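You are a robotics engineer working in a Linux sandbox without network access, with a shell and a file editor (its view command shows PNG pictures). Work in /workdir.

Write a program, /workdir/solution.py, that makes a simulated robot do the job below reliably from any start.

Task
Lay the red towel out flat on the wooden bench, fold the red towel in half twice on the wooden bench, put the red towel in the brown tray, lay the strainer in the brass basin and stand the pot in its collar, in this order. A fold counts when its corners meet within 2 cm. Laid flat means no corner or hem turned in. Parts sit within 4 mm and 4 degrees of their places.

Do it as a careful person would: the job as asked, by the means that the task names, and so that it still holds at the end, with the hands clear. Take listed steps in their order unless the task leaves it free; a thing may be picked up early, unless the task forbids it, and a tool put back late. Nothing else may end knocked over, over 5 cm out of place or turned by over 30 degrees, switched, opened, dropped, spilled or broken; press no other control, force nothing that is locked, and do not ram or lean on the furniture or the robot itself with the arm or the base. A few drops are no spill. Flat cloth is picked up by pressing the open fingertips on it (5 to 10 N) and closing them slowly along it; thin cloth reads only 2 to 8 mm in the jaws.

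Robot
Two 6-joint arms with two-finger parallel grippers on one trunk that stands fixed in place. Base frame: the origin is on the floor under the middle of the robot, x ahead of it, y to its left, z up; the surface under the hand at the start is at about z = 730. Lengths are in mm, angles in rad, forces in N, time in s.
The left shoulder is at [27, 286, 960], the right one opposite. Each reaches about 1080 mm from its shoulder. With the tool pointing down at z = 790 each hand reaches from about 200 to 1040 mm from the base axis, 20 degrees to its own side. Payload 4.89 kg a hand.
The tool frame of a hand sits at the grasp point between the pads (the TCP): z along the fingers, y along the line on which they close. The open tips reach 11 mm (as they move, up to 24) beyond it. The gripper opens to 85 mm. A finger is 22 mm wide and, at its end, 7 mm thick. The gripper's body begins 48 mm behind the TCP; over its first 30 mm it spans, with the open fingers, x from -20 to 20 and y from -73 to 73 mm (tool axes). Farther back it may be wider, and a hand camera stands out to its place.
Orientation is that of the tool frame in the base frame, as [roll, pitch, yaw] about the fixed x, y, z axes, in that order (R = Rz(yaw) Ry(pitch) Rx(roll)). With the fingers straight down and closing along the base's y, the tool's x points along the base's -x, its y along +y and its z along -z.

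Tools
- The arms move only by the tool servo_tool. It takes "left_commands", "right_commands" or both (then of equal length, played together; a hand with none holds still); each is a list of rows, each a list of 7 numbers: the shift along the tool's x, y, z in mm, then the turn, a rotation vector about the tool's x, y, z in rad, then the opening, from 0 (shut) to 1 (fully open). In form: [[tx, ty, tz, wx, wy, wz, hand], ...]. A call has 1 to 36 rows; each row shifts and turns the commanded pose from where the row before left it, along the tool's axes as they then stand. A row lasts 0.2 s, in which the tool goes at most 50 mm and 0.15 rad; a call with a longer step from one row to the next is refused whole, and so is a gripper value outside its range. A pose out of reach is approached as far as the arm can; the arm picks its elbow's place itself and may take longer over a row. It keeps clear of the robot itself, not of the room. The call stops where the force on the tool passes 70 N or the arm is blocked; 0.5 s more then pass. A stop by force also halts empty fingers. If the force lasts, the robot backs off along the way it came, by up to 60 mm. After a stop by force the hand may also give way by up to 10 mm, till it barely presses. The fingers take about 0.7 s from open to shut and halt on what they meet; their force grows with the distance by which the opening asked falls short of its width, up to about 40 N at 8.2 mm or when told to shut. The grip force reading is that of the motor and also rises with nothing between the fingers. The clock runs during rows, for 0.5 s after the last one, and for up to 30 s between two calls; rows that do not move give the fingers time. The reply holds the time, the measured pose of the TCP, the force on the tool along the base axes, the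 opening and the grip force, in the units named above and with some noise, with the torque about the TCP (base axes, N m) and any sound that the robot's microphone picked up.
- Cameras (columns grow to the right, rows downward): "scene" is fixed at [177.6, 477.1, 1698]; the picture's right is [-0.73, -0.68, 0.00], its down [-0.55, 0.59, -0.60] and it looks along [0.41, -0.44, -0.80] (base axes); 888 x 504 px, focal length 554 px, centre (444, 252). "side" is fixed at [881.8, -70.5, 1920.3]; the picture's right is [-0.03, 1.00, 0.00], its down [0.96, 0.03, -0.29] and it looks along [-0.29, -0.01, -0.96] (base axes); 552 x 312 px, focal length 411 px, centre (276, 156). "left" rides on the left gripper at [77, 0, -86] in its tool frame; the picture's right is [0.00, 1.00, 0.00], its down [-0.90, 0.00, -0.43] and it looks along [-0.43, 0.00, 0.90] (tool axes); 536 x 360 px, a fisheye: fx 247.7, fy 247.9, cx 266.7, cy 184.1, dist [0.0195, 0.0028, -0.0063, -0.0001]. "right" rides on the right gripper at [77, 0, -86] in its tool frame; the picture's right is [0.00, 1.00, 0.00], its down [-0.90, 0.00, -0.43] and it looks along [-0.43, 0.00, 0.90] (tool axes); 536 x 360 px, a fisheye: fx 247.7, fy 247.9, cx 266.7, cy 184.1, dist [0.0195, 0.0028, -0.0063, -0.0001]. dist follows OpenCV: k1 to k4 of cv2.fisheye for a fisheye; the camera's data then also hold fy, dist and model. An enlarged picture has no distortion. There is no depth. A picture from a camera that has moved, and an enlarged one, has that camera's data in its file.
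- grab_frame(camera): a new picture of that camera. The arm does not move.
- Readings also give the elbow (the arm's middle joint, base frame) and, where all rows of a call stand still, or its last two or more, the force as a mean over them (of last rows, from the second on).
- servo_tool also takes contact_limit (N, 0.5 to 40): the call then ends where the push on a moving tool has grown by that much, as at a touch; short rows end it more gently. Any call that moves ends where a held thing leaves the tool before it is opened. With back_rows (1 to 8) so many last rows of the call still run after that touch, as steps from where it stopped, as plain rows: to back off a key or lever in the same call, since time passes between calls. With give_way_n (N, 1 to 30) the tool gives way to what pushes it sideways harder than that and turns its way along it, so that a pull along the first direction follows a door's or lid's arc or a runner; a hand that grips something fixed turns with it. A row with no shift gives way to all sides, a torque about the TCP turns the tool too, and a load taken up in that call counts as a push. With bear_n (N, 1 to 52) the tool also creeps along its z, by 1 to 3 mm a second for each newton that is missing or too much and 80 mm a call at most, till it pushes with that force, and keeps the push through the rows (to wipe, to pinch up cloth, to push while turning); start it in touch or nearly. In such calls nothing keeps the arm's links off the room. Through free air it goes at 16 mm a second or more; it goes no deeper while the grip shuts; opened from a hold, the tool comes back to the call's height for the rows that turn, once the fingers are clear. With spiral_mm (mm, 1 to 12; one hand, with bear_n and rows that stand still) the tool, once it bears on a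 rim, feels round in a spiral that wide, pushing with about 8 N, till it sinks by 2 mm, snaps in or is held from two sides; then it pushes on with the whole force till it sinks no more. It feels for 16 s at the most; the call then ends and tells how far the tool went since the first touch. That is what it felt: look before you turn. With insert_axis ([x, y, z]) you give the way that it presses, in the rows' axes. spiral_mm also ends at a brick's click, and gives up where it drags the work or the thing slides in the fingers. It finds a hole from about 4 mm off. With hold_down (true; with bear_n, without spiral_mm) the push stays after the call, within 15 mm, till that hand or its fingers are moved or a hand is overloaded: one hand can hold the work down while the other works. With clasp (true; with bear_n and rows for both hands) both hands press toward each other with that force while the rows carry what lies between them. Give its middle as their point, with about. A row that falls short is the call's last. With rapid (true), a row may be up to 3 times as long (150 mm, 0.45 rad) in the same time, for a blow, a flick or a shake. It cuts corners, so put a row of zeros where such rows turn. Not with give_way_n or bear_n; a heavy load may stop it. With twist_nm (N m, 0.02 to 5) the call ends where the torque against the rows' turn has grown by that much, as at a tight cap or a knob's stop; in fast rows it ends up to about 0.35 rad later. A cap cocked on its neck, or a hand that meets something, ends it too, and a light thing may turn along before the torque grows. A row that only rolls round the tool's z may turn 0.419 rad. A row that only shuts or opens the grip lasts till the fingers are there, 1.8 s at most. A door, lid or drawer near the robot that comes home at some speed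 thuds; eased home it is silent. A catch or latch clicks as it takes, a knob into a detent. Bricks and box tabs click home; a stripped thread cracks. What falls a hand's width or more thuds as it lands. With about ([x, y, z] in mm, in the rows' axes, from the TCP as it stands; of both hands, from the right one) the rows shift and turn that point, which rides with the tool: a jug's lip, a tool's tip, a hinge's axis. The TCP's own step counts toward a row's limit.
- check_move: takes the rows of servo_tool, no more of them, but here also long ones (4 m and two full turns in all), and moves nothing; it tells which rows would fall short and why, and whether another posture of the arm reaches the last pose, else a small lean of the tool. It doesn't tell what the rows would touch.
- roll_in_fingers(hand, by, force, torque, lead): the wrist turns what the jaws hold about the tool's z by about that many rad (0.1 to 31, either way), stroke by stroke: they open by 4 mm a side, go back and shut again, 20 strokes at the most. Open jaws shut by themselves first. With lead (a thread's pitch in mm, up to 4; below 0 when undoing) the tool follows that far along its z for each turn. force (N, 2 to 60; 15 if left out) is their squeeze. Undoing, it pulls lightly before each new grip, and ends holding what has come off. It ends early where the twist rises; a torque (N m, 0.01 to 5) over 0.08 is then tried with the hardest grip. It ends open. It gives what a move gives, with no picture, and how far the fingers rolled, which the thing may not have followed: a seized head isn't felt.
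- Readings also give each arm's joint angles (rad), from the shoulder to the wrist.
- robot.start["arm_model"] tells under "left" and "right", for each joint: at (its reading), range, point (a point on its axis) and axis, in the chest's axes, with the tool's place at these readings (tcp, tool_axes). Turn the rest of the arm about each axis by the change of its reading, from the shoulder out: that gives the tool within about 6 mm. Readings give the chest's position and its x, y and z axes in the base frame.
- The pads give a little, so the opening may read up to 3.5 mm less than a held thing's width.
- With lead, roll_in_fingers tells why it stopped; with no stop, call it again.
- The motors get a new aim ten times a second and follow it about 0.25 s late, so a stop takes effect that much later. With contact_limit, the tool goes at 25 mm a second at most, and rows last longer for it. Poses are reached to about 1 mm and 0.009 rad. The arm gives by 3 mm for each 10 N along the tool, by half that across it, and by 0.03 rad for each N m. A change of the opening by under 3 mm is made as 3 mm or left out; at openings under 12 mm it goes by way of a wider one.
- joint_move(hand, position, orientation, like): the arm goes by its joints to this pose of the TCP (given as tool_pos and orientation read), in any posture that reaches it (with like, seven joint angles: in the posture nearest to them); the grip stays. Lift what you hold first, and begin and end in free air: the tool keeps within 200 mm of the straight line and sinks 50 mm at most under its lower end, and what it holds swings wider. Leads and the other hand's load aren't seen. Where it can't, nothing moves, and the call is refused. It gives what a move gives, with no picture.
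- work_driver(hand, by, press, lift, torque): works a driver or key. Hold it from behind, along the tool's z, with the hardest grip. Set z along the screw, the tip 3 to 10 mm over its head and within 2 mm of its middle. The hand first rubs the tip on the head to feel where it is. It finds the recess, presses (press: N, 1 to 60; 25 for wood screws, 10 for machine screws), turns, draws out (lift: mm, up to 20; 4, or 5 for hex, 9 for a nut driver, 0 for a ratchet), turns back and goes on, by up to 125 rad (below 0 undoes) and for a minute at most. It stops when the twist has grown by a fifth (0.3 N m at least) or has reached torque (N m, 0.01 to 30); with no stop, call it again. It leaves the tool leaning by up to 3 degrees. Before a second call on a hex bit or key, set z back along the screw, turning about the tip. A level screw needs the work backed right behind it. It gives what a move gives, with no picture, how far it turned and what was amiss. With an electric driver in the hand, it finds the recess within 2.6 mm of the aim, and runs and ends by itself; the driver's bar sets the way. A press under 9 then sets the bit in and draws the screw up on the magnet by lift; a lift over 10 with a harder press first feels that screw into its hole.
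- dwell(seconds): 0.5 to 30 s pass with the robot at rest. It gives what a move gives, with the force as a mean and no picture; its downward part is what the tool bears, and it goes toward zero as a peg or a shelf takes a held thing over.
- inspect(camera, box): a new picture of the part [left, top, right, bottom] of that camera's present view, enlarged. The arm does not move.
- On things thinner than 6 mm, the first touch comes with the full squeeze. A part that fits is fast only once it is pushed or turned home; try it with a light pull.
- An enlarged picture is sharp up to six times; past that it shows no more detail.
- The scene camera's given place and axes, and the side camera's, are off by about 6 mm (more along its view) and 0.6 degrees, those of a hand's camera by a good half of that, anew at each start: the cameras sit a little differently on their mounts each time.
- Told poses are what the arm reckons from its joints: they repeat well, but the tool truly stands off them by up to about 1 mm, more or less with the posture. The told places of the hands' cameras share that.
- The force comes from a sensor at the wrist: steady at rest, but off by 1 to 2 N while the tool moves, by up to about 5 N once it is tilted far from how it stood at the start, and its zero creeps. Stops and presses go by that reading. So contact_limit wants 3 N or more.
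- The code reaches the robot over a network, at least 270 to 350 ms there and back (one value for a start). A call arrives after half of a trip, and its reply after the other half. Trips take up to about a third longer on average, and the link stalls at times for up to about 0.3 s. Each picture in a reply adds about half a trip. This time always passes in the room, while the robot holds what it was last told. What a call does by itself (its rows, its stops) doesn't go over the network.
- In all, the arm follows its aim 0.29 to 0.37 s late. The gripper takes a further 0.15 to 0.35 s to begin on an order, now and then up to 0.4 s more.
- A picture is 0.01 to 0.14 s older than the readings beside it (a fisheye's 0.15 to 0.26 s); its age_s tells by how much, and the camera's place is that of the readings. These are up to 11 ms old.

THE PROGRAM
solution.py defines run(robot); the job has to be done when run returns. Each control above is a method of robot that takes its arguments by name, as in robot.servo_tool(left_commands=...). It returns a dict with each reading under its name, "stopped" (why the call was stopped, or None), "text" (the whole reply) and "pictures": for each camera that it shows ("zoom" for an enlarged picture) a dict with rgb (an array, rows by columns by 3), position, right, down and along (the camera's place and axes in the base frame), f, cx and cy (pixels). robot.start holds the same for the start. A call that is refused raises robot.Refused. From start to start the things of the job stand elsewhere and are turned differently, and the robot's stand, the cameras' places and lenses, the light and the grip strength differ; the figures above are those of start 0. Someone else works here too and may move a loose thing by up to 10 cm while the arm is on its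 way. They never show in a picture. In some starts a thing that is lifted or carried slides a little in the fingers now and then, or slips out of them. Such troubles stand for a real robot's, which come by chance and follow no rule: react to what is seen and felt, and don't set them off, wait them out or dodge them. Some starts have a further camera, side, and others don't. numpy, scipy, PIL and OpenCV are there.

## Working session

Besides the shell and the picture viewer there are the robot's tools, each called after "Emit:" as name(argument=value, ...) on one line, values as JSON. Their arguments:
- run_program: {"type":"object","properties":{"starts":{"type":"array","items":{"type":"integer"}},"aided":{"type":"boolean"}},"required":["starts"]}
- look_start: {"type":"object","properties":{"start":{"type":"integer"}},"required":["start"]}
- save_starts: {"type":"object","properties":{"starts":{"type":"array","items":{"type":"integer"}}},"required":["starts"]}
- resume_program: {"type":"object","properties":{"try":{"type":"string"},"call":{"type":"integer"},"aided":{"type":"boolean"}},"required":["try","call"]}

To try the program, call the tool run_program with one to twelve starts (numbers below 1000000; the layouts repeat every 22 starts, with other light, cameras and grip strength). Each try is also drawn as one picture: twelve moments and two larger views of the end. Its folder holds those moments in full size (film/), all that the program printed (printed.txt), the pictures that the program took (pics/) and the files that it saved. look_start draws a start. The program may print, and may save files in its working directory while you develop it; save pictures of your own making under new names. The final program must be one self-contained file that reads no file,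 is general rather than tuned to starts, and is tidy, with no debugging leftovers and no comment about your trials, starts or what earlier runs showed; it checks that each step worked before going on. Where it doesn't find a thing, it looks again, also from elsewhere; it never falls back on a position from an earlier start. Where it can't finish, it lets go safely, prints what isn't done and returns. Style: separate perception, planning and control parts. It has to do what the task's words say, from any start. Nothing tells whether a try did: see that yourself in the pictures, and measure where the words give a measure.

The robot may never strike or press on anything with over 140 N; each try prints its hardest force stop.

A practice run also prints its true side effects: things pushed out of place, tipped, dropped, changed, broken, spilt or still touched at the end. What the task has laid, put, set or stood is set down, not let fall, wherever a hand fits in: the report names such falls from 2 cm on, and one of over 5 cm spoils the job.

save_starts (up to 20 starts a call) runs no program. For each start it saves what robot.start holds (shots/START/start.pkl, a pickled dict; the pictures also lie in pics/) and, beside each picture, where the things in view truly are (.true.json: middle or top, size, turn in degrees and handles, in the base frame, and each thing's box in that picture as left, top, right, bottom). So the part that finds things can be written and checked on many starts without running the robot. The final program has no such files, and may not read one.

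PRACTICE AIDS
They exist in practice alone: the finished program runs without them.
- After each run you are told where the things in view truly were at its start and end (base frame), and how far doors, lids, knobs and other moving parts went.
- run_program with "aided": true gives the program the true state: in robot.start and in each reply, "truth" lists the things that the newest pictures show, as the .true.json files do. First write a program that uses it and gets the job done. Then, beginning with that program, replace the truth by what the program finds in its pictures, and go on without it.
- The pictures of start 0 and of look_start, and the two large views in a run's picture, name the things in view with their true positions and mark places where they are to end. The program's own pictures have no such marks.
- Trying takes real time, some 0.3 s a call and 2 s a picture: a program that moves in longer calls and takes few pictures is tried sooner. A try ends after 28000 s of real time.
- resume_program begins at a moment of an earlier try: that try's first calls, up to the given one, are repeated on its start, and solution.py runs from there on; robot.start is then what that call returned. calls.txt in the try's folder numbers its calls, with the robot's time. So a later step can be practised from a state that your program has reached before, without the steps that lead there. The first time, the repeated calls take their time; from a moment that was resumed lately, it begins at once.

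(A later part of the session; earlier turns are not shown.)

```bash
cd /workdir; cat src/24_brass.py src/30_reach.py src/32_cloth.py src/34_stack.py
```

```text
# ---------------------------------------------------------------------------
# Perception: the brass parts
# ---------------------------------------------------------------------------

@dataclass(frozen=True)
class Part:
    """A round part. profile: radius and height from the foot up; seat and grip: the heights at
    which it bears the next part and to which the fingertips go; upset: its tilt when it has fallen."""
    name: str
    profile: tuple
    seat: float = 0.0
    grip: float = 0.0
    upset: float = 0.0
    foot: tuple = (0.0, 0.0, 0.0)
    lean: tuple = (0.0, 0.0)

    @property
    def height(self):
        return self.profile[-1][1]

    @property
    def radius(self):
        return max(self.profile)[0]

    @property
    def middle(self):
        return self.on_axis(max(self.profile)[1])

    @property
    def xy(self):
        return self.middle[:2]

    def place(self, points):
        return self.foot + points @ swing(self.lean).T

    def on_axis(self, height):
        return self.place(np.array([0, 0, height]))

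    def clearance(self, xy):
        return np.linalg.norm(xy - self.xy, axis=-1) - self.radius

    def put(self, middle, lean):
        part = replace(self, lean=np.array(lean, float))
        return replace(part, foot=part.foot + (middle - part.middle))

    def seated_in(self, base):
        return replace(self, foot=base.on_axis(base.seat), lean=base.lean)

    def rings(self):
        profile = np.vstack([np.linspace(a, b, int(dist(a, b) / 4) + 1, endpoint=False)
                             for a, b in zip(self.profile, self.profile[1:])] + [self.profile[-1]])
        return np.array([circle(np.zeros(2), radius, height - BENCH_Z, 90) for radius, height in profile])

    def surface(self):
        return self.place(np.vstack(self.rings()))


BASIN = Part('basin', ((56.8, 0), (61.5, 6.9), (68.1, 27.3), (69.2, 40)), seat=32)
STRAINER = Part('strainer', ((64, 0), (65.2, 2.8), (28.6, 2.8), (28.6, 18)), seat=3, grip=5, upset=0.35)
POT = Part('pot', ((23.2, 0), (25.2, 16.3), (35.6, 30.3), (39.9, 44.2), (36.5, 58.9), (21, 73.8), (20.7, 88.6),
                   (26.9, 96)), grip=71, upset=1.5)


def spot_part(picture, bench, part):
    """The part roughly where a picture from above shows it, or None."""
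    h = max(part.profile)[1] + 4
    view = Map(picture, bench.low, bench.high, 2.0, h)
    brass = ndimage.binary_fill_holes((view.yellow > view.wood()[2] + 0.25) | (view.rgb[..., 1] > 228))
    score, xy = view.best_match(brass, part.put(np.zeros(3), (0, 0)).clearance)
    return part.put(at_height(xy, h), (0, 0)) if score > 0.55 else None


def upsets(part):
    """The ways in which a part that has fallen about there may lie."""
    h = 3 + part.radius * np.sin(part.upset)
    return [part.put(at_height(part.xy, h), part.upset * way) for way in direction(np.arange(0, 6.2, np.pi / 6))]


def silhouette(part, picture):
    """The part's points that make its outline in a picture: in its own frame, in pixels, and the way out there."""
    rings = part.rings()
    pixels = project(picture, part.place(rings))
    outward = unit(np.roll(pixels, 1, 1) - np.roll(pixels, -1, 1))[..., ::-1] * [1, -1]
    outward *= np.sign((outward * (pixels - pixels.mean(1, keepdims=True))).sum(-1, keepdims=True))
    fine = (pixels - pixels.min((0, 1))) * 980 / np.ptp(pixels, axis=(0, 1)).max() + 10.5
    body = np.zeros((1000, 1000), np.uint8)
    for band in zip(fine, fine[1:]):
        cv2.fillConvexPoly(body, cv2.convexHull(np.vstack(band).astype(np.int32)), 1)
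    column, row = np.moveaxis((fine + 2 * outward).astype(int), -1, 0)
    keep = (body[row, column] == 0) & sees(picture, pixels + 4 * outward) & sees(picture, pixels - 4 * outward)
    return rings[keep], pixels[keep], outward[keep]


def brass_edges(picture, pixels, outward, reach):
    """How far outward of these pixels, within reach, the brass ends, and whether it is seen to end at all."""
    yellow = colour_layers(picture['rgb'])[2]
    yellow = np.clip(yellow - np.percentile(yellow[picture['clear'] > 0], 40), 0.08, 0.45)
    steps = np.arange(-reach - 3, reach + 3.1, 0.5)
    line = (pixels[:, None] + steps[:, None] * outward[:, None]).astype(np.float32)

    def slope(layer, blur):
        return ndimage.gaussian_filter1d(cv2.remap(layer, line, None, cv2.INTER_LINEAR), blur, axis=1, order=1)

    fall = -slope(yellow, 3) * sees(picture, line + 3 * outward[:, None]) * (1 - 0.4 * abs(steps) / steps[-1])
    rough = steps[np.argmax(fall, 1)]
    change = (slope(picture['rgb'].astype(np.float32), 1.5) ** 2).sum(-1) * (abs(steps - rough[:, None]) < 3.1)
    return (change ** 2 @ steps) / ((change ** 2).sum(1) + 1e-9), fall.max(1) > 0.015


def match_outline(part, picture, reach):
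    """Points of the part's outline, the pixels where the brass ends near them, and the way out in mm a pixel."""
    size = dist(picture['position'], part.on_axis(part.height / 2)) / picture['f']
    points, pixels, outward = silhouette(part, picture)
    if len(points) < 20:
        raise Trouble(f'the {part.name} is out of view')
    offset, found = brass_edges(picture, pixels, outward, reach / size)
    return points, pixels + offset[:, None] * outward, size * outward * found[:, None]


@dataclass
class Fit:
    """share: how much of the part's outline the pictures bear out."""
    part: Part
    share: float
    mount: np.ndarray = None


def fit_part(part, pictures, with_mount=False):
    """Move the part till its outline lies on the brass in all pictures; with_mount, the camera on its hand too."""
    leeway = np.array([10, 10, 3, 0.1, 0.1] + with_mount * [3.5, 3.5, 3.5, 0.006, 0.006, 0.006])

    def state(change):
        views = [remounted(picture, change[5:]) for picture in pictures] if with_mount else pictures
        return part.put(part.middle + change[:3], part.lean + change[3:5]), views

    def misses(change):
        moved, views = state(change)
        return [((project(view, moved.place(points)) - edge) * outward).sum(1)
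                for view, (points, edge, outward) in zip(views, matches)]

    def cost(change, outlier):
        return np.r_[outlier * np.arctan(np.concatenate(misses(change)) / outlier), change / leeway]

    change = np.zeros(len(leeway))
    for reach in (14, 14, 7, 3, 2):
        moved, views = state(change)
        matches = [match_outline(moved, view, reach) for view in views]
        change = optimize.least_squares(cost, change, args=(reach / 3,), x_scale=leeway, max_nfev=15).x
    share = min(((abs(miss) < 1) & outward.any(1)).mean() for miss, (_, _, outward) in zip(misses(change), matches))
    return Fit(state(change)[0], share, change[5:])


def still_there(part, picture):
    return match_outline(part, picture, 5)[2].any(1).mean() > 0.4


def fit_collar(strainer, pictures):
    """The strainer shifted to where the bright rim of its collar is; in the basin it has no outline of its own."""
    shifts = np.stack(np.meshgrid(*[np.arange(-8, 8.1, 0.8)] * 3), -1).reshape(-1, 3)
    rings = np.array([circle(np.zeros(2), radius, strainer.height - BENCH_Z, 36) for radius in (24.9, 27.3, 29.7)])
    ridge = np.zeros(len(shifts))
    for picture in pictures:
        pixels = project(picture, strainer.place(rings)[:, None] + shifts[:, None])
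        inner, rim, outer = ndimage.map_coordinates(colour_layers(picture['rgb'])[0], pixels.T[::-1], order=1).T
        ridge += np.clip(rim - np.maximum(inner, outer), 0, 0.25).mean(1)
    return Fit(replace(strainer, foot=strainer.foot + shifts[np.argmax(ridge)]), 4 * ridge.max() / len(pictures))


# ---------------------------------------------------------------------------
# Planning: reach
# ---------------------------------------------------------------------------

def arm_base(hand):
    return np.array([60.0, 420.0 * SIDE[hand], 960.0])


def wrist_frame(hand, pose):
    """The wrist as seen from the arm's base, the way the arm points, and the wrist's middle axis."""
    along = pose.axes()[:, 2]
    wrist = pose.tcp() - 242 * along - arm_base(hand)
    out = direction(heading(wrist) + SIDE[hand] * np.arcsin(min(1.0, 134 / np.hypot(*wrist[:2]))))
    return wrist, out, unit(np.cross(along, [*perp(out), 0]))


def wrist_place(hand, pose):
    """How far out and how far up from the shoulder the forearm must end for this pose."""
    wrist, out, middle_axis = wrist_frame(hand, pose)
    end = wrist - 100 * middle_axis
    return end[:2] @ out, end[2]


def wrist_roll(hand, pose):
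    """The angle of the arm's last joint."""
    _, out, middle_axis = wrist_frame(hand, pose)
    x, y, _ = middle_axis @ pose.axes()
    rough = pose.yaw - heading(out)
    return rough + wrap(np.arctan2(-y, -x) - rough)


def stretch(hand, pose):
    return float(np.hypot(*wrist_place(hand, pose)))


def meets_trunk(hand, pose):
    """Whether the upper arm leans back too far; it has less room when the arm points to the left."""
    (out, up), reach = wrist_place(hand, pose), stretch(hand, pose)
    pitch = np.arctan2(out, up) - np.arccos(np.clip((425 ** 2 + reach ** 2 - 392 ** 2) / (850 * reach), -1, 1))
    return pitch < np.interp(heading(wrist_frame(hand, pose)[1]), [-0.2, 0.1], [-0.65, -0.42])


def overreach(hand, pose):
    """1 where the pose is too far for the arm, -1 where it is too near, else 0."""
    return int(stretch(hand, pose) > 805) - int(wrist_place(hand, pose)[0] < 170 or meets_trunk(hand, pose))


def too_far(hand, xy):
    """By how many mm the upright hand falls short of this place on the bench."""
    return max(0.0, stretch(hand, Pose(xy, 0.0)) - 790)


def meets_shelf(pose, bench):
    """Whether the wrist would be as high and as far back as the shelf over the bench."""
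    wrist = pose.tcp() - 242 * pose.axes()[:, 2]
    return bench is not None and wrist[2] > BENCH_Z + 610 and wrist[0] > bench.low[0] + 485


def within_reach(hand, pose, bench):
    """The same fingertip place, with the hand leant as little as brings it into reach."""
    out = unit(pose.xy - arm_base(hand)[:2])
    for _ in range(25):
        excess = int(meets_shelf(pose, bench)) or overreach(hand, pose)
        if not excess:
            break
        pose = pose.tipped(0.05 * excess * out)
    roll = wrist_roll(hand, pose)
    return pose.but(yaw=pose.yaw + np.clip(roll, -2.9, 2.9) - roll)


def easy_yaw(hand, xy):
    """The yaw at which the wrist's last joint is in the middle of its range."""
    out = xy - arm_base(hand)[:2]
    return heading(out) + SIDE[hand] * 134 / np.linalg.norm(out)


def yaw_for(closing, near=0.0):
    """The yaw nearest to near at which the fingers close along this line."""
    return near + wrap(heading(closing) - np.pi / 2 - near, np.pi)


def untwisted(hand, poses):
    """The poses of one grip, all turned by the same half turns, so that the last joint has most room."""
    choices = [[pose.but(yaw=pose.yaw + turns * np.pi) for pose in poses] for turns in range(-2, 3)]
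    return min(choices, key=lambda choice: max(abs(wrist_roll(hand, pose)) for pose in choice))


def eye_pose(xy, height, yaw=0.0, slant=0.0, lean=-0.12):
    """A pose whose camera is this high and sees xy that far ahead of straight down, past the fingers."""
    pose = Pose(np.zeros(2), 0.0, yaw, lean * direction(yaw))
    return pose.shifted(at_height(xy - height * np.tan(slant) * direction(yaw), height) - pose.camera())


# ---------------------------------------------------------------------------
# Planning: the towel
# ---------------------------------------------------------------------------

TRAIL = 0.6
DIAGONAL = 425.0
ROOM = 55.0
STEPS = 40
TWO_PLIES = 1.65


@dataclass
class Leg:
    """A straight move of one or both hands, in rows of at most step mm, and no fewer than rows."""
    goals: dict
    step: float = 44.0
    rows: int = 1


def alter(poses, **changes):
    return {hand: pose.but(**changes) for hand, pose in poses.items()}


@dataclass(frozen=True)
class Pinch:
    """One finger stands on the cloth, bite mm inward of xy; the other sweeps the edge up to it.
    A small bite stands a corner up between the fingers; a large one doubles it over and creases it."""
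    xy: np.ndarray
    inward: np.ndarray
    bite: float = 34.0
    yaw: float = 0.0

    def turned(self, near):
        return replace(self, yaw=yaw_for(self.inward, near))

    def open(self, h):
        gap = self.bite + 15
        return Pose(self.xy + self.inward * (self.bite - gap / 2), h, self.yaw, gap=gap)

    def shut(self, h):
        return Pose(self.xy + self.inward * self.bite, h, self.yaw, gap=0.0)


def letting_go(poses):
    """Open the hands a little, without a leaning one's lower finger going down, and draw them back."""
    poses = {hand: pose.but(gap=24.0, h=pose.h + 10 * abs(pose.axes()[2, 1])) for hand, pose in poses.items()}
    return [Leg(poses, rows=3), Leg({hand: pose.backed(70) for hand, pose in poses.items()})]


def work_spot(bench, tray, parts):
    """Where both hands reach the open towel, well to the left of everything else."""
    taken = max(tray.xy[1] + tray.SIZE[1] / 2, *(part.xy[1] + part.radius + 55 for part in parts))
    return np.array([max(bench.low[0] + 230, 580), min(max(taken + 295, 40), bench.high[1] - 255)])


def too_far_for_both(ends):
    return min(too_far('left', a.xy) + too_far('right', b.xy) for a, b in permutations(ends))


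def best_hem(towel, tips):
    """The two tips most likely to be the ends of one hem, a long one if possible, or None."""
    ends = far_ends(tips)
    axis = ends[1].xy - ends[0].xy
    scores = {}
    for tip, other in permutations(tips, 2):
        a, b = tip.xy, other.xy
        if not 250 < dist(a, b) < 435 or too_far_for_both((tip, other)):
            continue
        band = np.linspace(a, b, 100)[:, None] + np.outer(np.arange(-25, 26, 2), perp(unit(b - a)))
        weave = towel.follows_weave(band, b - a)
        aside = abs((a - b) @ perp(unit(axis)))
        beside_diagonal = (np.linalg.norm(axis) > DIAGONAL and other in ends and aside > 125
                           and min(dist(a, end.xy) for end in ends) > 200)
        if beside_diagonal or (tip.cornerness > 0.35 and weave > 0.3):
            scores[tip, other] = (tip.cornerness + 0.7 * other.cornerness + 0.5 * weave + 0.5 * beside_diagonal
                                  - abs(dist(a, b) - LONG) / 300)
    return max(scores, key=scores.get, default=None)


def far_ends(tips):
    return max(combinations(tips, 2), key=lambda pair: dist(pair[0].xy, pair[1].xy))


def fetching(towel, scene):
    """A pinch on the towel's face, as far as can be from the tray's rim and from the brass parts."""
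    places = towel.view.xy[towel.view.morph(towel.mask, cv2.MORPH_ERODE, 15)]
    room = np.min([abs(scene.tray.clearance(places)), *(part.clearance(places) for part in scene.parts.values())], 0)
    return Pinch(places[np.argmax(np.minimum(room, 70) - places[:, 0] / 100)] - [12, 0], direction(0.0), 42.0).turned(-0.5)


def trail_path(hand, spot):
    """Hang the towel from one hand, away from the tray, and draw it out along the bench; its tail is then a corner."""
< truncated lines 354-365 >
...     self.spot = spot
        turned_over = perp(unit(2 * middle - pinches[0].xy - pinches[1].xy))

        def cost(pair):
            left, right = (pinch.xy for pinch in pair)
            return (right - left) @ (0.2 * turned_over + [0, 1]) + 20 * (too_far('left', left) + too_far('right', right))

        given = dict(zip(HANDS, min(permutations(pinches), key=cost)))
        turn = wrap(np.pi / 2 - heading(given['left'].xy - given['right'].xy))
        self.pinches, self.hanging, self.landing = {}, {}, {}
        for hand, pinch in given.items():
            link = unit(given[OTHER[hand]].xy - pinch.xy)
            twist = turn + wrap(heading(facing(perp(link), pinch.inward)) - heading(pinch.inward))
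            slant = -SIDE[hand] * np.clip(np.arcsin(pinch.inward @ link), 0, 1.0)
            yaw, xy = yaw_for(pinch.inward), spot + [120, 170 * SIDE[hand]]
            taking, self.hanging[hand], self.landing[hand] = untwisted(hand, [
                Pose(pinch.xy, 0.0, yaw), Pose(xy - [350, 0], 330, yaw + twist, (0.0, 0.8 * slant), 0.0),
                Pose(xy, 0.0, yaw + twist - slant, -TRAIL * direction(-slant), 0.0)])
            self.pinches[hand] = replace(pinch, yaw=taking.yaw)

    def both(self, poses, x, h, span):
        return {hand: pose.but(xy=np.array([x, self.spot[1] + SIDE[hand] * span / 2]), h=h) for hand, pose in poses.items()}

    def raised(self):
        span = dist(*(pinch.shut(0).xy for pinch in self.pinches.values()))
        return Leg(self.both(self.hanging, self.spot[0] - 60, 340, max(span - 30, 200)))

    def stretched(self):
        return Leg(self.both(self.hanging, self.spot[0] - 60, 340, 525), step=4)

    def laying(self, span, edge):
        drop = np.clip(LONG * SHORT / (span + 55) - 30, 260, 385)
        end = max(self.spot[0] + drop / 2 - 15, edge + drop + 50)

        def at(x, h, lean):
            return self.both({hand: pose.tipped((-lean, 0.0)) for hand, pose in self.hanging.items()}, x, h, span)

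        return [Leg(at(self.spot[0] - 100, drop + 30, 0.0)), Leg(at(edge - 45, drop + 30, 0.3), step=35),
                Leg(at(edge - 45, drop + 30, 0.3), rows=2), Leg(at(edge - 45, 75, 0.3)), Leg(at(edge + 40, 35, TRAIL), step=20),
                Leg(at(end - 30, 28, TRAIL), step=30), Leg(self.both(self.landing, end, 10, span), step=20)]


@dataclass
class Stroke:
    """One finger stands on the cloth, inside mm inward of xy; the other slides outward as the hand opens.
    This sweeps out a flap that lies on top, and smooths a crease. rise is the slope by which it goes more lightly."""
    xy: np.ndarray
    outward: np.ndarray
    inside: float = 55.0
    rise: float = 0.0
    LENGTH = 76.0

    def ends(self):
        return self.xy + np.outer([-self.inside, self.LENGTH - self.inside], self.outward)

    def legs(self, hand):
        yaw = yaw_for(self.outward, easy_yaw(hand, self.xy))

        def at(gap, h):
            half = gap / 2 + 7
            lean = max(0.35 / half + half / 4000, self.rise)
            return {hand: Pose(self.xy + self.outward * (gap / 2 - self.inside), h + half * lean, yaw, self.outward * lean, gap)}

        return [Leg(at(0, 45), rows=4), Leg(at(0, 12)), Leg(at(0, -1), step=6),
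                *(Leg(at(gap, -1)) for gap in np.linspace(14, self.LENGTH, 10)), Leg(at(self.LENGTH, -1)), Leg(at(self.LENGTH, 45))]


def tidying(packet):
    """Strokes that sweep out the end of the first fold if it has flopped over, and smooth the corners that meet."""
    corners, outward = packet.corners(), np.array([0.8, 0.6]) @ packet.axes()
    flopped = [Stroke(corners[3], outward, inside) for inside in (150, 88, 50) if Checks(packet, 1).disorder() > 0.03]
    return [*flopped, Stroke(corners[1], packet.diagonals()[1], 58, rise=0.025)]


def hem_to_turn(sheet, scene):
    """Pinches at the ends of the hem by which an open towel is best laid down anew."""
    corners = list(map(sheet.flap_at, sheet.CORNERS))

    def cost(k):
        ends = corners[k - 1], corners[k]
        hindered = too_far_for_both(ends) + sum(max(0, ROOM - scene.room(end.xy)) for end in ends)
        return sum(3 * max(end.depth, 10) + end.xy[0] / 100 for end in ends) + 45 * (k % 2 == 0) + 20 * hindered

    best = min(range(4), key=cost)
    return [Pinch(end.xy, unit(unit(np.sign(sheet.axes @ (sheet.towel.middle - end.xy)) @ sheet.axes) - 0.3 * end.outward))
            for end in (corners[best - 1], corners[best])]


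@dataclass(frozen=True)
class Ridge:
    """Both fingers draw the cloth in alike, so that it rises to a ridge at xy."""
    xy: np.ndarray
    yaw: float

    def open(self, h):
        return Pose(self.xy, h, self.yaw, gap=38.0)

    def shut(self, h):
        return Pose(self.xy, h, self.yaw, gap=0.0)


class FirstFold:
    """Lift the towel by the ends of its long middle line, let the halves hang together before the bench and draw
    them up over its edge. The strip's right end stays on the tray's corner, where a finger can get under it."""
    ALONG = direction(np.pi / 2 - 0.06)
    WAY = -perp(ALONG)

    def __init__(self, towel, bench, tray):
        right, left = middle_line(towel, 0)
        along = unit(left - right)
        self.pinches = {hand: Ridge(xy - 18 * SIDE[hand] * along, yaw_for(perp(along), -0.5 * SIDE[hand]))
                        for hand, xy in zip(HANDS, (left, right))}
        on_tray = tray.place([4, 122])
        self.ends = {'right': on_tray, 'left': on_tray + (dist(left, right) - 36) * self.ALONG}
        self.middle = on_tray + 180 * self.ALONG - 55 * self.WAY
        self.edge = on_tray[0] - bench.low[0]

    def before_end(self, by, h, lean=TRAIL):
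        return {hand: Pose(self.ends[hand] - by * self.WAY, h + (hand == 'right') * Tray.RIM,
                           yaw_for(self.WAY, pinch.yaw), -lean * self.WAY, 0.0) for hand, pinch in self.pinches.items()}

    def before_edge(self, h, lean):
        x = self.ends['right'][0] - self.edge - 30
        return {hand: pose.but(xy=np.array([x, pose.xy[1]]), h=h) for hand, pose in self.before_end(0, 0, lean).items()}

    def legs(self):
        return [Leg({hand: pinch.shut(175) for hand, pinch in self.pinches.items()}, step=20),
                Leg(self.before_edge(180, 0.3), step=25), Leg(self.before_edge(180, 0.3), rows=3),
                Leg(self.before_edge(75, 0.3), step=25)]

    def laid(self):
        return [Leg(self.before_end(self.edge - 40, 35), step=15), Leg(self.before_end(20, 20), step=18),
                Leg(self.before_end(0, 12), step=10)]


class RimGrip:
    """A hand that leans out of the tray toward its left rim, at x along it, to take flat what overhangs there."""
    LEAN = 0.95

    def __init__(self, tray, x):
        self.tray, self.x = tray, x
        self.held = self.jaws(131, 28, 0.0)

    def jaws(self, y, h, gap=36.0, lean=LEAN):
        """The hand, placed by the tip of its lower pad."""
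        xy = self.tray.place([self.x, y + gap / 2 * np.cos(lean)])
        return Pose(xy, h + gap / 2 * np.sin(lean), self.tray.yaw, lean * self.tray.axes()[1], gap)

    def ready(self, hand):
        return Leg({hand: self.jaws(75, Tray.FLOOR + 6.5)}, step=8)

    def taking(self, hand):
        return [Leg({hand: self.jaws(121, Tray.FLOOR + 6.5)}, step=10), Leg({hand: self.jaws(128, 21)}, step=5),
                Leg({hand: self.held}, rows=6), Leg({hand: self.held}, rows=2)]

    def leaving(self, hand):
        return [Leg({hand: self.jaws(128, 21)}, rows=5), Leg({hand: self.jaws(75, 24)}, step=10), Leg({hand: self.jaws(70, 100)})]


class SecondFold:
    """Take the strip's raised end flat between the fingers, by its corners, and lay these on the other two."""

    def __init__(self, strip, tray):
        self.grip, (across, along) = RimGrip(tray, -79), strip.axes()
        self.held, self.way = self.grip.held, unit(along - 0.013 * across)
        right, left = strip.ends(self.held.xy + 20 * across, along)
        right = strip.view.raised(right, Tray.RIM)
        self.possible = 88 < tray.local(right)[1] < 122 and 5 < (strip.middle - self.held.xy) @ across < 55
        travel = (left + right - 2 * self.held.xy) @ self.way
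        self.end = Pose(self.held.xy + travel * self.way, 22, yaw_for(self.way), -RimGrip.LEAN * self.way, 0.0)
        self.middle = strip.middle + 100 * self.way
        self.hand = min(HANDS, key=lambda hand: max(stretch(hand, pose) for pose in (self.held, self.end)))

    def taking(self):
        return [Leg({self.hand: self.grip.jaws(70, 100)}), Leg({self.hand: self.grip.jaws(75, 24)}, step=30),
                self.grip.ready(self.hand), *self.grip.taking(self.hand)]

    def turning(self):
        """An arc that ends to one side of the goal; the last bit then draws the upper half out smooth."""
        aside, legs = self.end.but(xy=self.end.xy - 30 * perp(self.way) - 3 * self.way), []
        for share in np.linspace(0.05, 1, 20):
            pose = self.held.toward(aside, 0.3 - 0.3 * np.cos(np.pi * share) + 0.4 * share)
            lean = RimGrip.LEAN * np.clip(1.6 - 3.2 * share, -1, 1) * self.way
            legs.append(Leg({self.hand: pose.but(h=pose.h + 135 * np.sin(np.pi * share), lean=lean)}))
        return [*legs, Leg({self.hand: self.end}, step=8)]


class Stowing:
    """A pinch on the spine holds the upper plies alone. So the left fingertips keep the plies together while the
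    spine is brought onto the rim; there all of it is taken flat and drawn into the tray."""
    LEAN = 0.7

    def __init__(self, packet, tray):
        across, way = packet.axes()
        spine, tail = packet.ends(packet.middle - 5 * across, way)
        self.pinch, self.grip = Pinch(spine, way, 34.0).turned(0.0), RimGrip(tray, -5)
        self.raised = self.pinch.shut(14).but(lean=self.LEAN * way)
        self.pressing = Pose(tail - 42 * way, 4.0, self.pinch.yaw, -self.LEAN * way, 0.0)

    def behind(self, y, h=35):
        """The left hand on the tail, when the pinched place is at this y of the tray and this high."""
        back = np.sqrt(dist(self.raised.xy, self.pressing.xy) ** 2 - h ** 2)
        return {'left': self.grip.jaws(y + back, self.pressing.h, 0.0, -self.LEAN)}

    def onto_rim(self):
        jaws = self.grip.jaws
        return [Leg({'right': self.raised, 'left': self.pressing.backed(120)}),
                Leg({'left': self.pressing.but(h=30)}, step=30), Leg({'left': self.pressing}, step=6),
                *(Leg({'right': jaws(y, h, 0.0), **self.behind(y, h)}, step) for y, h, step in ((215, 56, 15), (120, 54, 15), (110, 32, 8))),
                Leg({'right': jaws(110, 32)}, rows=5), Leg({'right': jaws(85, 24)}, step=5), self.grip.ready('right'),
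                Leg(self.behind(150), step=6), *self.grip.taking('right'),
                Leg(alter(self.behind(150), h=60))]

    def into_tray(self):
        return [Leg({'right': self.grip.jaws(y, h, 0.0, lean)}, step)
                for y, h, lean, step in ((80, 36, RimGrip.LEAN, 15), (-10, 36, 0.6, 15), (-70, 36, 0.4, 15), (-88, 15, 0.4, 10))]


# ---------------------------------------------------------------------------
# Planning: the brass parts
# ---------------------------------------------------------------------------

def place_of(part, basin):
    strainer = STRAINER.seated_in(basin)
    return strainer if part.name == strainer.name else part.seated_in(strainer)


def in_line(part, others, yaw):
    """By how many mm the other parts reach into a slanting view of this one."""
    line = part.xy + np.outer([-90, 90], direction(yaw))
    return sum(max(0, part.radius + 10 - other.clearance(line).min()) for other in others)


def side_views(part, others, bench):
    """Two poses of the right hand that see the part at a slant, clearly and about square to each other."""
    middle = part.on_axis(part.height / 2)
    slant = 0.75 + (middle[2] - BENCH_Z) / 350
    poses = [eye_pose(middle[:2], 290 * np.cos(slant), yaw, slant, slant - 0.45).shifted([0, 0, middle[2] - BENCH_Z])
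             for yaw in np.arange(-2.2, 0.9, 0.2)]

    def cost(pair):
        unfit = sum(abs(overreach('right', pose)) + (pose.yaw > 0.1 and pose.camera()[1] < bench.low[1] + 200)
                    for pose in pair)
        return 1000 * unfit + sum(in_line(part, others, pose.yaw) for pose in pair) + 60 * np.cos(pair[0].yaw - pair[1].yaw) ** 2

    return min(combinations(poses, 2), key=cost)


def grip_pose(part, others):
    """The open fingers round the part's top, along its axis."""
    yaw = min(np.arange(-1.8, 0.9, 0.2), key=lambda yaw: in_line(part, others, yaw) + 5 * abs(yaw + 0.4))
    x, y, z = part.on_axis(part.grip)
    return Pose(np.array([x, y]), z - BENCH_Z, yaw, part.lean, 80.0)


def carried(part, start, end):
    """Where a held part is once the hand has gone from start to end."""
    turn = end.axes() @ start.axes().T
    return replace(part, foot=end.tcp() + turn @ (part.foot - start.tcp()),
                   lean=start.with_axes(turn @ swing(part.lean) @ TOOL_DOWN).lean)


def pose_to_set(part, pose, goal):
    """The pose in which the hand that now holds the part would hold it like goal."""
    turned = pose.tipped(np.subtract(goal.lean, part.lean))
    return turned.shifted(goal.foot - carried(part, pose, turned).foot)


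def round_about(pose):
    """The pose, then those close round it, for a part that stops on the rim of its place."""
    ways = direction(np.pi / 3 * np.array([0, 3, 1, 4, 2, 5]))
    return [pose, *(pose.shifted(pose.axes()[:, :2] @ (3.5 * way)) for way in ways)]


def way_round(start, goal, radius, others):
    """Places by way of which a load of this radius passes the other parts."""
    line, places = np.linspace(start, goal, 30)[3:-3], []
    for other in others:
        nearest = line[np.argmin(other.clearance(line))]
        lacking = radius + 22 - other.clearance(nearest)
        if lacking > 0:
            places.append(nearest + lacking * unit(nearest - other.xy))
    return places


def righting(pot):
    """The grip across the lip of a pot that lies on its side, then the poses that turn it upright in the air."""
    x, y, z = pot.on_axis(pot.height)
    footward, tilt = unit(pot.lean), np.hypot(*pot.lean)
    plans = []
    for angle, flip, turn in product((0.9, 1.15), (-np.pi, 0, np.pi), np.arange(-3, 3.1, 0.5)):
        grip = Pose(np.array([x, y]), z - BENCH_Z, heading(footward) + flip, (tilt - angle) * footward, 80.0).backed(-17)
        poses = [pose_to_set(pot, grip, pot.put(at_height(pot.xy, 66), share * pot.lean)) for share in (1, 0.7, 0.35, 0)]
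        last, spin = poses[-1], Rotation.from_euler('z', turn).as_matrix()
        plans.append([grip, *poses, last.but(yaw=last.yaw + turn, lean=spin[:2, :2] @ last.lean)])

    def cost(poses):
        unfit = sum(abs(overreach('right', pose)) + (abs(wrist_roll('right', pose)) > 2.85) for pose in poses)
        return 10 * unfit + 0.2 * abs(poses[-1].yaw - poses[-2].yaw) + np.hypot(*poses[-1].lean)

    return min(plans, key=cost)
```

```bash
cd /workdir; cat src/40_control.py src/42_eyes.py src/44_scene.py
```

```text
# ---------------------------------------------------------------------------
# Control
# ---------------------------------------------------------------------------

def retry(times, step, recover):
    for remaining in reversed(range(times)):
        try:
            return step()
        except Trouble:
            recover()
            if not remaining:
                raise


class Arms:
    def __init__(self, robot, bench=None):
        self.robot, self.bench = robot, bench
        self.reading = robot.start
        self.aim = {}
        for hand in HANDS:
            xy = np.array(self.reading[hand + '_tool_pos'][:2])
            self.aim[hand] = Pose(xy, 0.0, easy_yaw(hand, xy), gap=min(self.opening(hand), FULL_GAP))

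    def opening(self, hand):
        return self.reading[hand + '_finger_gap']

    def holds(self, hand, width):
        self.reading = self.robot.dwell(seconds=1.0)
        return self.opening(hand) > width

    def force(self, hand):
        return np.array(self.reading[hand + '_wrist_force'])

    def pose(self, hand):
        axes = Rotation.from_euler('xyz', self.reading[hand + '_orientation']).as_matrix()
        tcp = np.array(self.reading[hand + '_tool_pos'])
        pose = self.aim[hand].but(yaw=easy_yaw(hand, tcp[:2])).with_axes(axes)
        return pose.shifted(tcp - pose.tcp())

    def poses(self, hands=HANDS):
        return {hand: self.pose(hand) for hand in hands}

    def extend(self, way, leg, share):
        """Add the poses for this share of what is left of the leg."""
        goals = {hand: within_reach(hand, way[hand][-1].toward(goal, share), self.bench) for hand, goal in leg.goals.items()}
        ends = {hand: (poses[-1], goals.get(hand, poses[-1])) for hand, poses in way.items()}
        count = leg.rows
        for start, goal in ends.values():
            change = goal.vector() - start.vector()
            count = max(count, np.linalg.norm(change[:3]) / leg.step, dist(start.tcp(), goal.tcp()) / max(leg.step, 45),
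                        (abs(change[3]) + np.hypot(*change[4:6])) / 0.14)
        count = int(np.ceil(count))
        for hand, (start, goal) in ends.items():
            way[hand] += [start.toward(goal, (k + 1) / count) for k in range(count)]

    def waypoints(self, legs):
        way = {hand: [self.pose(hand)] for hand in HANDS if any(hand in leg.goals for leg in legs)}
        for leg in legs:
            if any(overreach(hand, way[hand][-1].toward(goal, 0.5)) and dist(way[hand][-1].xy, goal.xy) > 40
                   for hand, goal in leg.goals.items()):
                self.extend(way, leg, 0.5)
            self.extend(way, leg, 1.0)
        return way

    @staticmethod
    def row(start, goal):
        back = start.axes().T
        turn = Rotation.from_matrix(back @ goal.axes()).as_rotvec()
        opening = 0.0 if goal.squeeze else np.clip(goal.gap / FULL_GAP, 0, 1)
        return [float(v) for v in (*back @ (goal.tcp() - start.tcp()), *turn, opening)]

    def go(self, *legs, **options):
        """Play the legs. Returns whether a touch that was asked for ended them."""
        way = self.waypoints([leg if isinstance(leg, Leg) else Leg(leg) for leg in legs])
        for first in range(0, max(map(len, way.values())) - 1, 36):
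            part = {hand: poses[first:first + 37] for hand, poses in way.items()}
            rows = {hand + '_commands': list(map(self.row, poses, poses[1:])) for hand, poses in part.items()}
            try:
                self.reading = self.robot.servo_tool(**rows, **options)
            except self.robot.Refused as refusal:
                raise Trouble(f'a move was refused: {refusal}') from refusal
            stopped = self.reading['stopped']
            short = 'out of reach' in self.reading['text']
            self.aim.update({hand: poses[0 if stopped or short else -1] for hand, poses in part.items()})
            if stopped and 'as much as was asked' in stopped:
                return True
            if short or stopped:
                raise Trouble(stopped or 'a pose was out of reach')
        return False

    def press(self, poses, newtons):
        """Set the fingertips down on the bench; returns the poses that push with that force."""
        free = {hand: self.force(hand)[2] for hand in poses}
        self.go(Leg(alter(poses, h=12), step=30), Leg(alter(poses, h=0.5), step=6))
        return {hand: pose.but(h=self.pose(hand).h + 0.3 * (self.force(hand)[2] - free[hand] - newtons))
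                for hand, pose in poses.items()}


class Eyes:
    """The hand cameras. mount holds how far each sits off its told place: a shift, then a turn."""

    def __init__(self, robot, arms):
        self.robot, self.arms = robot, arms
        self.mount = {hand: np.zeros(6) for hand in HANDS}
        self.first = {hand: (robot.start['pictures'][hand], arms.pose(hand)) for hand in HANDS}

    def finished(self, hand, picture):
        return dict(remounted(picture, self.mount[hand]), clear=clear_of_fingers(picture, self.arms.pose(hand)))

    def shift(self, hand, by):
        """Correct the camera's place by this much in the base frame, as the hand now stands."""
        picture, then = self.first[hand]
        axes = np.array([picture['right'], picture['down'], picture['along']])
        if np.linalg.norm(by) < 18:
            self.mount[hand][:3] += axes @ then.axes() @ self.arms.pose(hand).axes().T @ [*by, 0]

    def frame(self, hand):
        return self.finished(hand, self.robot.grab_frame(camera=hand)['pictures'][hand])

    def close_up(self, hand, points):
        """An enlarged picture that takes in these points."""
        (picture, then), now = self.first[hand], self.arms.pose(hand)
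        pixels = project(picture, then.tcp() + (points - now.tcp()) @ now.axes() @ then.axes().T)
        size = np.array(picture['rgb'].shape[1::-1])
        low = np.clip(pixels.min(0), [60, 0], size - [120, 60])
        high = np.clip(pixels.max(0), low + 60, size - [60, 0])
        reply = self.robot.inspect(camera=hand, box=[int(v) for v in (*low, *high)])
        return self.finished(hand, reply['pictures']['zoom'])


class Scene:
    """Where the bench, the tray and the brass parts were last seen."""

    def __init__(self, arms, eyes):
        self.arms, self.eyes = arms, eyes
        self.bench, self.tray, self.parts = None, None, {}

    def search(self, hand, poses, finders):
        """Look from one pose after another, till each of the finders has found its thing."""
        found = dict.fromkeys(finders)
        for pose in poses:
            self.arms.go({hand: pose})
            picture = self.eyes.frame(hand)
            found = {name: found[name] or finder(picture) for name, finder in finders.items()}
            if all(found.values()):
                return found
        raise Trouble('not in sight: the ' + ', the '.join(name for name in found if not found[name]))

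    def over_bench(self, *places):
        return [eye_pose(self.bench.low + place[:2], 400, place[2]) for place in places]

    def find_bench(self):
        poses = [eye_pose(np.array(xy), 480, lean=-0.3) for xy in ((430, 330), (380, 120), (520, 540))]
        self.bench = self.arms.bench = self.search('left', poses, {'bench': find_bench})['bench']

    def find_tray(self, *poses):
        poses = poses or self.over_bench((140, 370, 0), (250, 500, 0), (260, 300, -1))
        self.tray = self.search('right', poses, {'tray': partial(find_tray, bench=self.bench)})['tray']
        return self.tray

    def find_towel(self):
        poses = self.over_bench((300, 1020, 0), (300, 760, 0), (520, 950, 0))
        return self.search('left', poses, {'towel': partial(find_towel, bench=self.bench, tray=self.tray, res=2.0)})['towel']

    def find_parts(self, *parts):
        poses = self.over_bench((380, 350, 0), (470, 330, -1.3), (300, 480, 0), (480, 560, -1.3))
        finders = {part.name: partial(spot_part, bench=self.bench, part=part) for part in parts}
        self.parts.update(self.search('right', poses, finders))

    def survey(self):
        self.find_bench()
        self.find_parts(BASIN, STRAINER, POT)
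        self.find_tray()
        first, second = (self.find_tray(eye_pose(self.tray.xy, 450, yaw)) for yaw in (-np.pi / 2, np.pi / 2))
        self.eyes.shift('right', (first.xy - second.xy) / 2)
        self.tray = replace(second, xy=(first.xy + second.xy) / 2)

    def clearance(self, xy):
        return np.min([thing.clearance(xy) for thing in (self.tray, *self.parts.values())], 0)

    def room(self, xy):
        """The room for a pinch at this place. It may come closer to the bench's edge than to a thing."""
        return min(self.clearance(xy), xy[0] - self.bench.low[0] + 25)
```

```bash
cd /workdir; cat src/50_towel.py
```

```text
# ---------------------------------------------------------------------------
# The job: the towel
# ---------------------------------------------------------------------------

class TowelWork:
    """folds: how often the towel has been folded; turns: how often the open towel was laid down anew;
    spreads: tries to open it since it last hung from one hand; misses: grips in a row that caught nothing."""

    def __init__(self, arms, eyes, scene):
        self.arms, self.eyes, self.scene, self.bench = arms, eyes, scene, scene.bench
        self.spot = self.last_held = self.last_seen = work_spot(scene.bench, scene.tray, scene.parts.values())
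        self.parked = {'left': Pose(self.spot + [-60, 470], 250), 'right': Pose(self.bench.low + [280, 200], 280)}
        self.folds = self.turns = self.spreads = self.misses = 0

    def hand_for(self, xy):
        return 'right' if stretch('left', Pose(xy, 0.0)) > 770 or xy[1] < self.spot[1] - 250 else 'left'

    def look_at(self, xy, yaw=0.0, aside=0.0, hand=None):
        hand = hand or ('left' if xy[1] > self.spot[1] - 200 else 'right')
        self.arms.go({**self.parked, hand: eye_pose(xy + [0, aside], 500 - abs(aside) / 3, yaw)})
        return find_towel(self.eyes.close_up(hand, circle(xy, 330)), self.bench, self.scene.tray)

    def look(self):
        towel = self.look_at(self.last_seen) or self.look_at(self.scene.find_towel().middle)
        for yaw in (0.0, np.pi / 2, -np.pi / 2):
            if towel and not towel.whole:
                towel = self.look_at((towel.outline.min(0) + towel.outline.max(0)) / 2, yaw)
        if not towel:
            raise Trouble('the towel is not in sight')
        return towel

    def calibrate(self, towel):
        """Seen from one place with the hand turned half round, the towel shifts by twice the camera's error."""
        first, second = (self.look_at(towel.middle, yaw, hand='left') for yaw in (-np.pi / 2, np.pi / 2))
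        if first and second and first.whole and second.whole:
            self.eyes.shift('left', (first.middle - second.middle) / 2)

    def let_go(self, hands):
        self.arms.go(*letting_go(self.arms.poses(hands)))

    def recover(self):
        """Set down on the work spot whatever is still held, and get the hands off the cloth."""
        arms = self.arms
        shut = arms.poses([hand for hand in HANDS if not arms.holds(hand, 15)])
        if any(arms.opening(hand) > 0.6 and pose.h > 20 for hand, pose in shut.items()):
            shift = self.spot - np.mean([pose.xy for pose in shut.values()], 0)
            raised = {hand: pose.but(h=max(pose.h, 280), gap=0.0) for hand, pose in shut.items()}
            over = {hand: pose.but(xy=pose.xy + shift) for hand, pose in raised.items()}
            arms.go({**self.parked, **raised}, over, alter(over, h=35))
            self.last_seen = self.spot
        low = [hand for hand, pose in arms.poses().items() if hand in shut or pose.h < 60]
        if low:
            self.let_go(low)

    def take(self, pinches):
        arms = self.arms
        above = {hand: pinch.open(110) for hand, pinch in pinches.items()}
        arms.go({**self.parked, **above})
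        down = arms.press(above, min(12 + 5 * self.misses, 24))
        arms.go(down, Leg({hand: pinch.shut(down[hand].h) for hand, pinch in pinches.items()}, rows=10),
                {hand: pinch.shut(down[hand].h + 9) for hand, pinch in pinches.items()})
        self.check_grip(*pinches)

    def check_grip(self, *hands):
        if not all(0.6 < self.arms.opening(hand) < 14 for hand in hands):
            self.misses += 1
            raise Trouble('the cloth was not caught')
        self.misses = 0

    def trail(self, pinch, lift):
        hand = self.hand_for(pinch.xy)
        self.take({hand: pinch})
        self.arms.go({hand: pinch.shut(lift)}, *trail_path(hand, np.minimum(self.spot, self.bench.high - 310)))
        self.last_held, self.last_seen, self.spreads = self.arms.pose(hand).xy, self.spot, 0
        self.let_go([hand])

    def span(self):
        return dist(*(pose.xy for pose in self.arms.poses().values()))

    def spread(self, towel, pinches, slack):
        """Lay the towel down from these two pinches; with slack between them, draw it taut first."""
        arms, plan = self.arms, Spread(pinches, self.spot, towel.middle)
        self.take(plan.pinches)
        arms.go(alter(arms.poses(), h=90))
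        if slack:
            arms.go(plan.raised())
            arms.go(plan.stretched(), contact_limit=4)
            self.check_grip(*HANDS)
        arms.go(*plan.laying(self.span() + (-10 if slack else 12), self.bench.low[0]))
        self.last_held, self.last_seen = self.spot + [150, 0], self.spot
        self.let_go(HANDS)

    def unfold(self, towel):
        tips = [tip for tip in towel.tips if self.scene.room(tip.xy) > 45 and not too_far(self.hand_for(tip.xy), tip.xy)]
        if len(tips) < 2 or self.misses > 2:
            self.scene.find_parts(BASIN, STRAINER, POT)
            return self.trail(fetching(towel, self.scene), 430)
        pinches = {tip: Pinch(tip.xy, tip.inward, 42.0 if self.misses or tip.cornerness < 0.35 else 34.0) for tip in tips}
        hem, ends = best_hem(towel, tips), far_ends(tips)
        if self.spreads < 3 and (hem or dist(ends[0].xy, ends[1].xy) > DIAGONAL):
            self.spreads += 1
            return self.spread(towel, [pinches[tip] for tip in hem or ends], slack=True)
        tip = max(tips, key=lambda tip: dist(tip.xy, self.last_held) + 150 * max(0, tip.cornerness - 0.15))
        return self.trail(pinches[tip].turned(0.0), 120)

    def stroke(self, strokes):
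        """Make those of the strokes for which there is room."""
        strokes = [stroke for stroke in strokes if self.scene.clearance(stroke.ends()).min() > 35]
        for hand in HANDS:
            legs = [leg for stroke in strokes if self.hand_for(stroke.xy) == hand for leg in stroke.legs(hand)]
            if legs:
                self.arms.go({**self.parked, **alter(legs[0].goals, h=100)}, *legs)

    def smooth(self, strokes):
        self.stroke(strokes)
        sheet = read_sheet(self.look())
        if not sheet:
            raise Trouble('the towel lies open no more')
        return sheet

    def sweep(self, sheet):
        """Sweep out the flaps on top for as long as that helps."""
        for margin in (18, 26, 18, 26):
            before, flaps = sheet, sorted(sheet.flaps_on_top()[:6], key=lambda flap: flap.xy[0])
            if flaps and sheet.worst < 50:
                sheet = self.smooth([Stroke(flap.xy, flap.outward, max(flap.depth, 22) + margin) for flap in flaps])
            if before.missing - sheet.missing <= 0.3 * sum(flap.depth for flap in flaps):
                break
        return sheet

    def corner_faults(self, towel):
        """How high each corner stands and how far it is drawn in, by a close-up from the left and one from the right."""
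        juts = []
        for aside in (180, -180):
            self.arms.go({**self.parked, 'left': eye_pose(towel.middle + [0, aside], 420)})
            juts.append([corner_jut(self.eyes.close_up('left', circle(corner - 50 * outward, 80)),
                                    self.bench, self.scene.tray, corner, outward)
                         for corner, outward in zip(towel.corners(), towel.diagonals())])
        return np.diff(juts, axis=0)[0] / towel.diagonals()[:, 1] * 420 / 360, -np.mean(juts, 0)

    def flatten(self, sheet):
        """Smooth the open towel. Returns it as it then lies, and whether that is flat and in place for folding."""
        sheet, leeway = self.sweep(sheet), min(self.turns, 8) / 2
        if sheet.worst > 24 or abs(sheet.axes[1][1]) < 0.95 or dist(sheet.towel.middle, self.spot) > 70:
            return sheet, False
        faulty = np.ones(4, bool)
        for _ in range(2):
            sheet = self.smooth(list(map(Stroke, sheet.towel.corners()[faulty], sheet.towel.diagonals()[faulty])))
            raised, drawn_in = self.corner_faults(sheet.towel)
            faulty = (raised > 8 + leeway) | (drawn_in > 10 + leeway)
            if not faulty.any():
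                return sheet, sheet.worst < 10 + leeway
        return sheet, False

    def fold_once(self, towel):
        self.scene.find_tray()
        plan = FirstFold(towel, self.bench, self.scene.tray)
        self.take(plan.pinches)
        self.arms.go(*plan.legs(), *plan.laid())
        self.folds, self.last_seen = 1, plan.middle
        self.let_go(HANDS)

    def fold_again(self, strip):
        plan, self.folds = SecondFold(strip, self.scene.tray), 0
        if not plan.possible:
            raise Trouble('the end of the strip does not lie on the rim')
        self.arms.go({OTHER[plan.hand]: self.parked[OTHER[plan.hand]]}, *plan.taking())
        if not self.arms.holds(plan.hand, TWO_PLIES):
            self.folds = int(self.misses < 2)
            self.misses += 1
            self.arms.go(*plan.grip.leaving(plan.hand))
            raise Trouble('the two plies were not caught')
        self.arms.go(*plan.turning())
        self.folds, self.misses, self.last_seen = 2, 0, plan.middle
        self.let_go([plan.hand])
        if has_size(packet := self.look(), 2):
            self.stroke(tidying(packet))

    def stow(self, packet):
        plan = Stowing(packet, self.scene.find_tray())
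        self.take({'right': plan.pinch})
        self.arms.go(*plan.onto_rim())
        self.check_grip('right')
        self.arms.go({'left': self.parked['left']}, *plan.into_tray())
        self.last_seen = self.scene.tray.xy
        self.let_go(['right'])
        self.scene.find_tray()

    def step(self):
        """Look at the towel and do the next thing that it needs. Returns whether it lies folded in the tray."""
        towel = self.look()
        if self.folds and not is_folded(towel, self.folds):
            self.folds = 0
        if self.folds == 2:
            clearance = self.scene.tray.clearance(towel.outline)
            if clearance.max() < 0:
                return True
            if clearance.min() > 40:
                self.stow(towel)
            else:
                self.folds = 0
        elif self.folds:
            self.fold_again(towel)
        elif sheet := read_sheet(towel):
            sheet, flat = self.flatten(sheet)
            if flat:
                self.fold_once(sheet.towel)
            else:
                self.turns += 1
                self.spread(sheet.towel, hem_to_turn(sheet, self.scene), slack=False)
        else:
            self.unfold(towel)
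        return False

    def do(self):
        self.calibrate(self.look())
        for _ in range(STEPS):
            try:
                if self.step():
                    return
            except Trouble:
                self.recover()
        raise Trouble('the towel would not go as it should')
```

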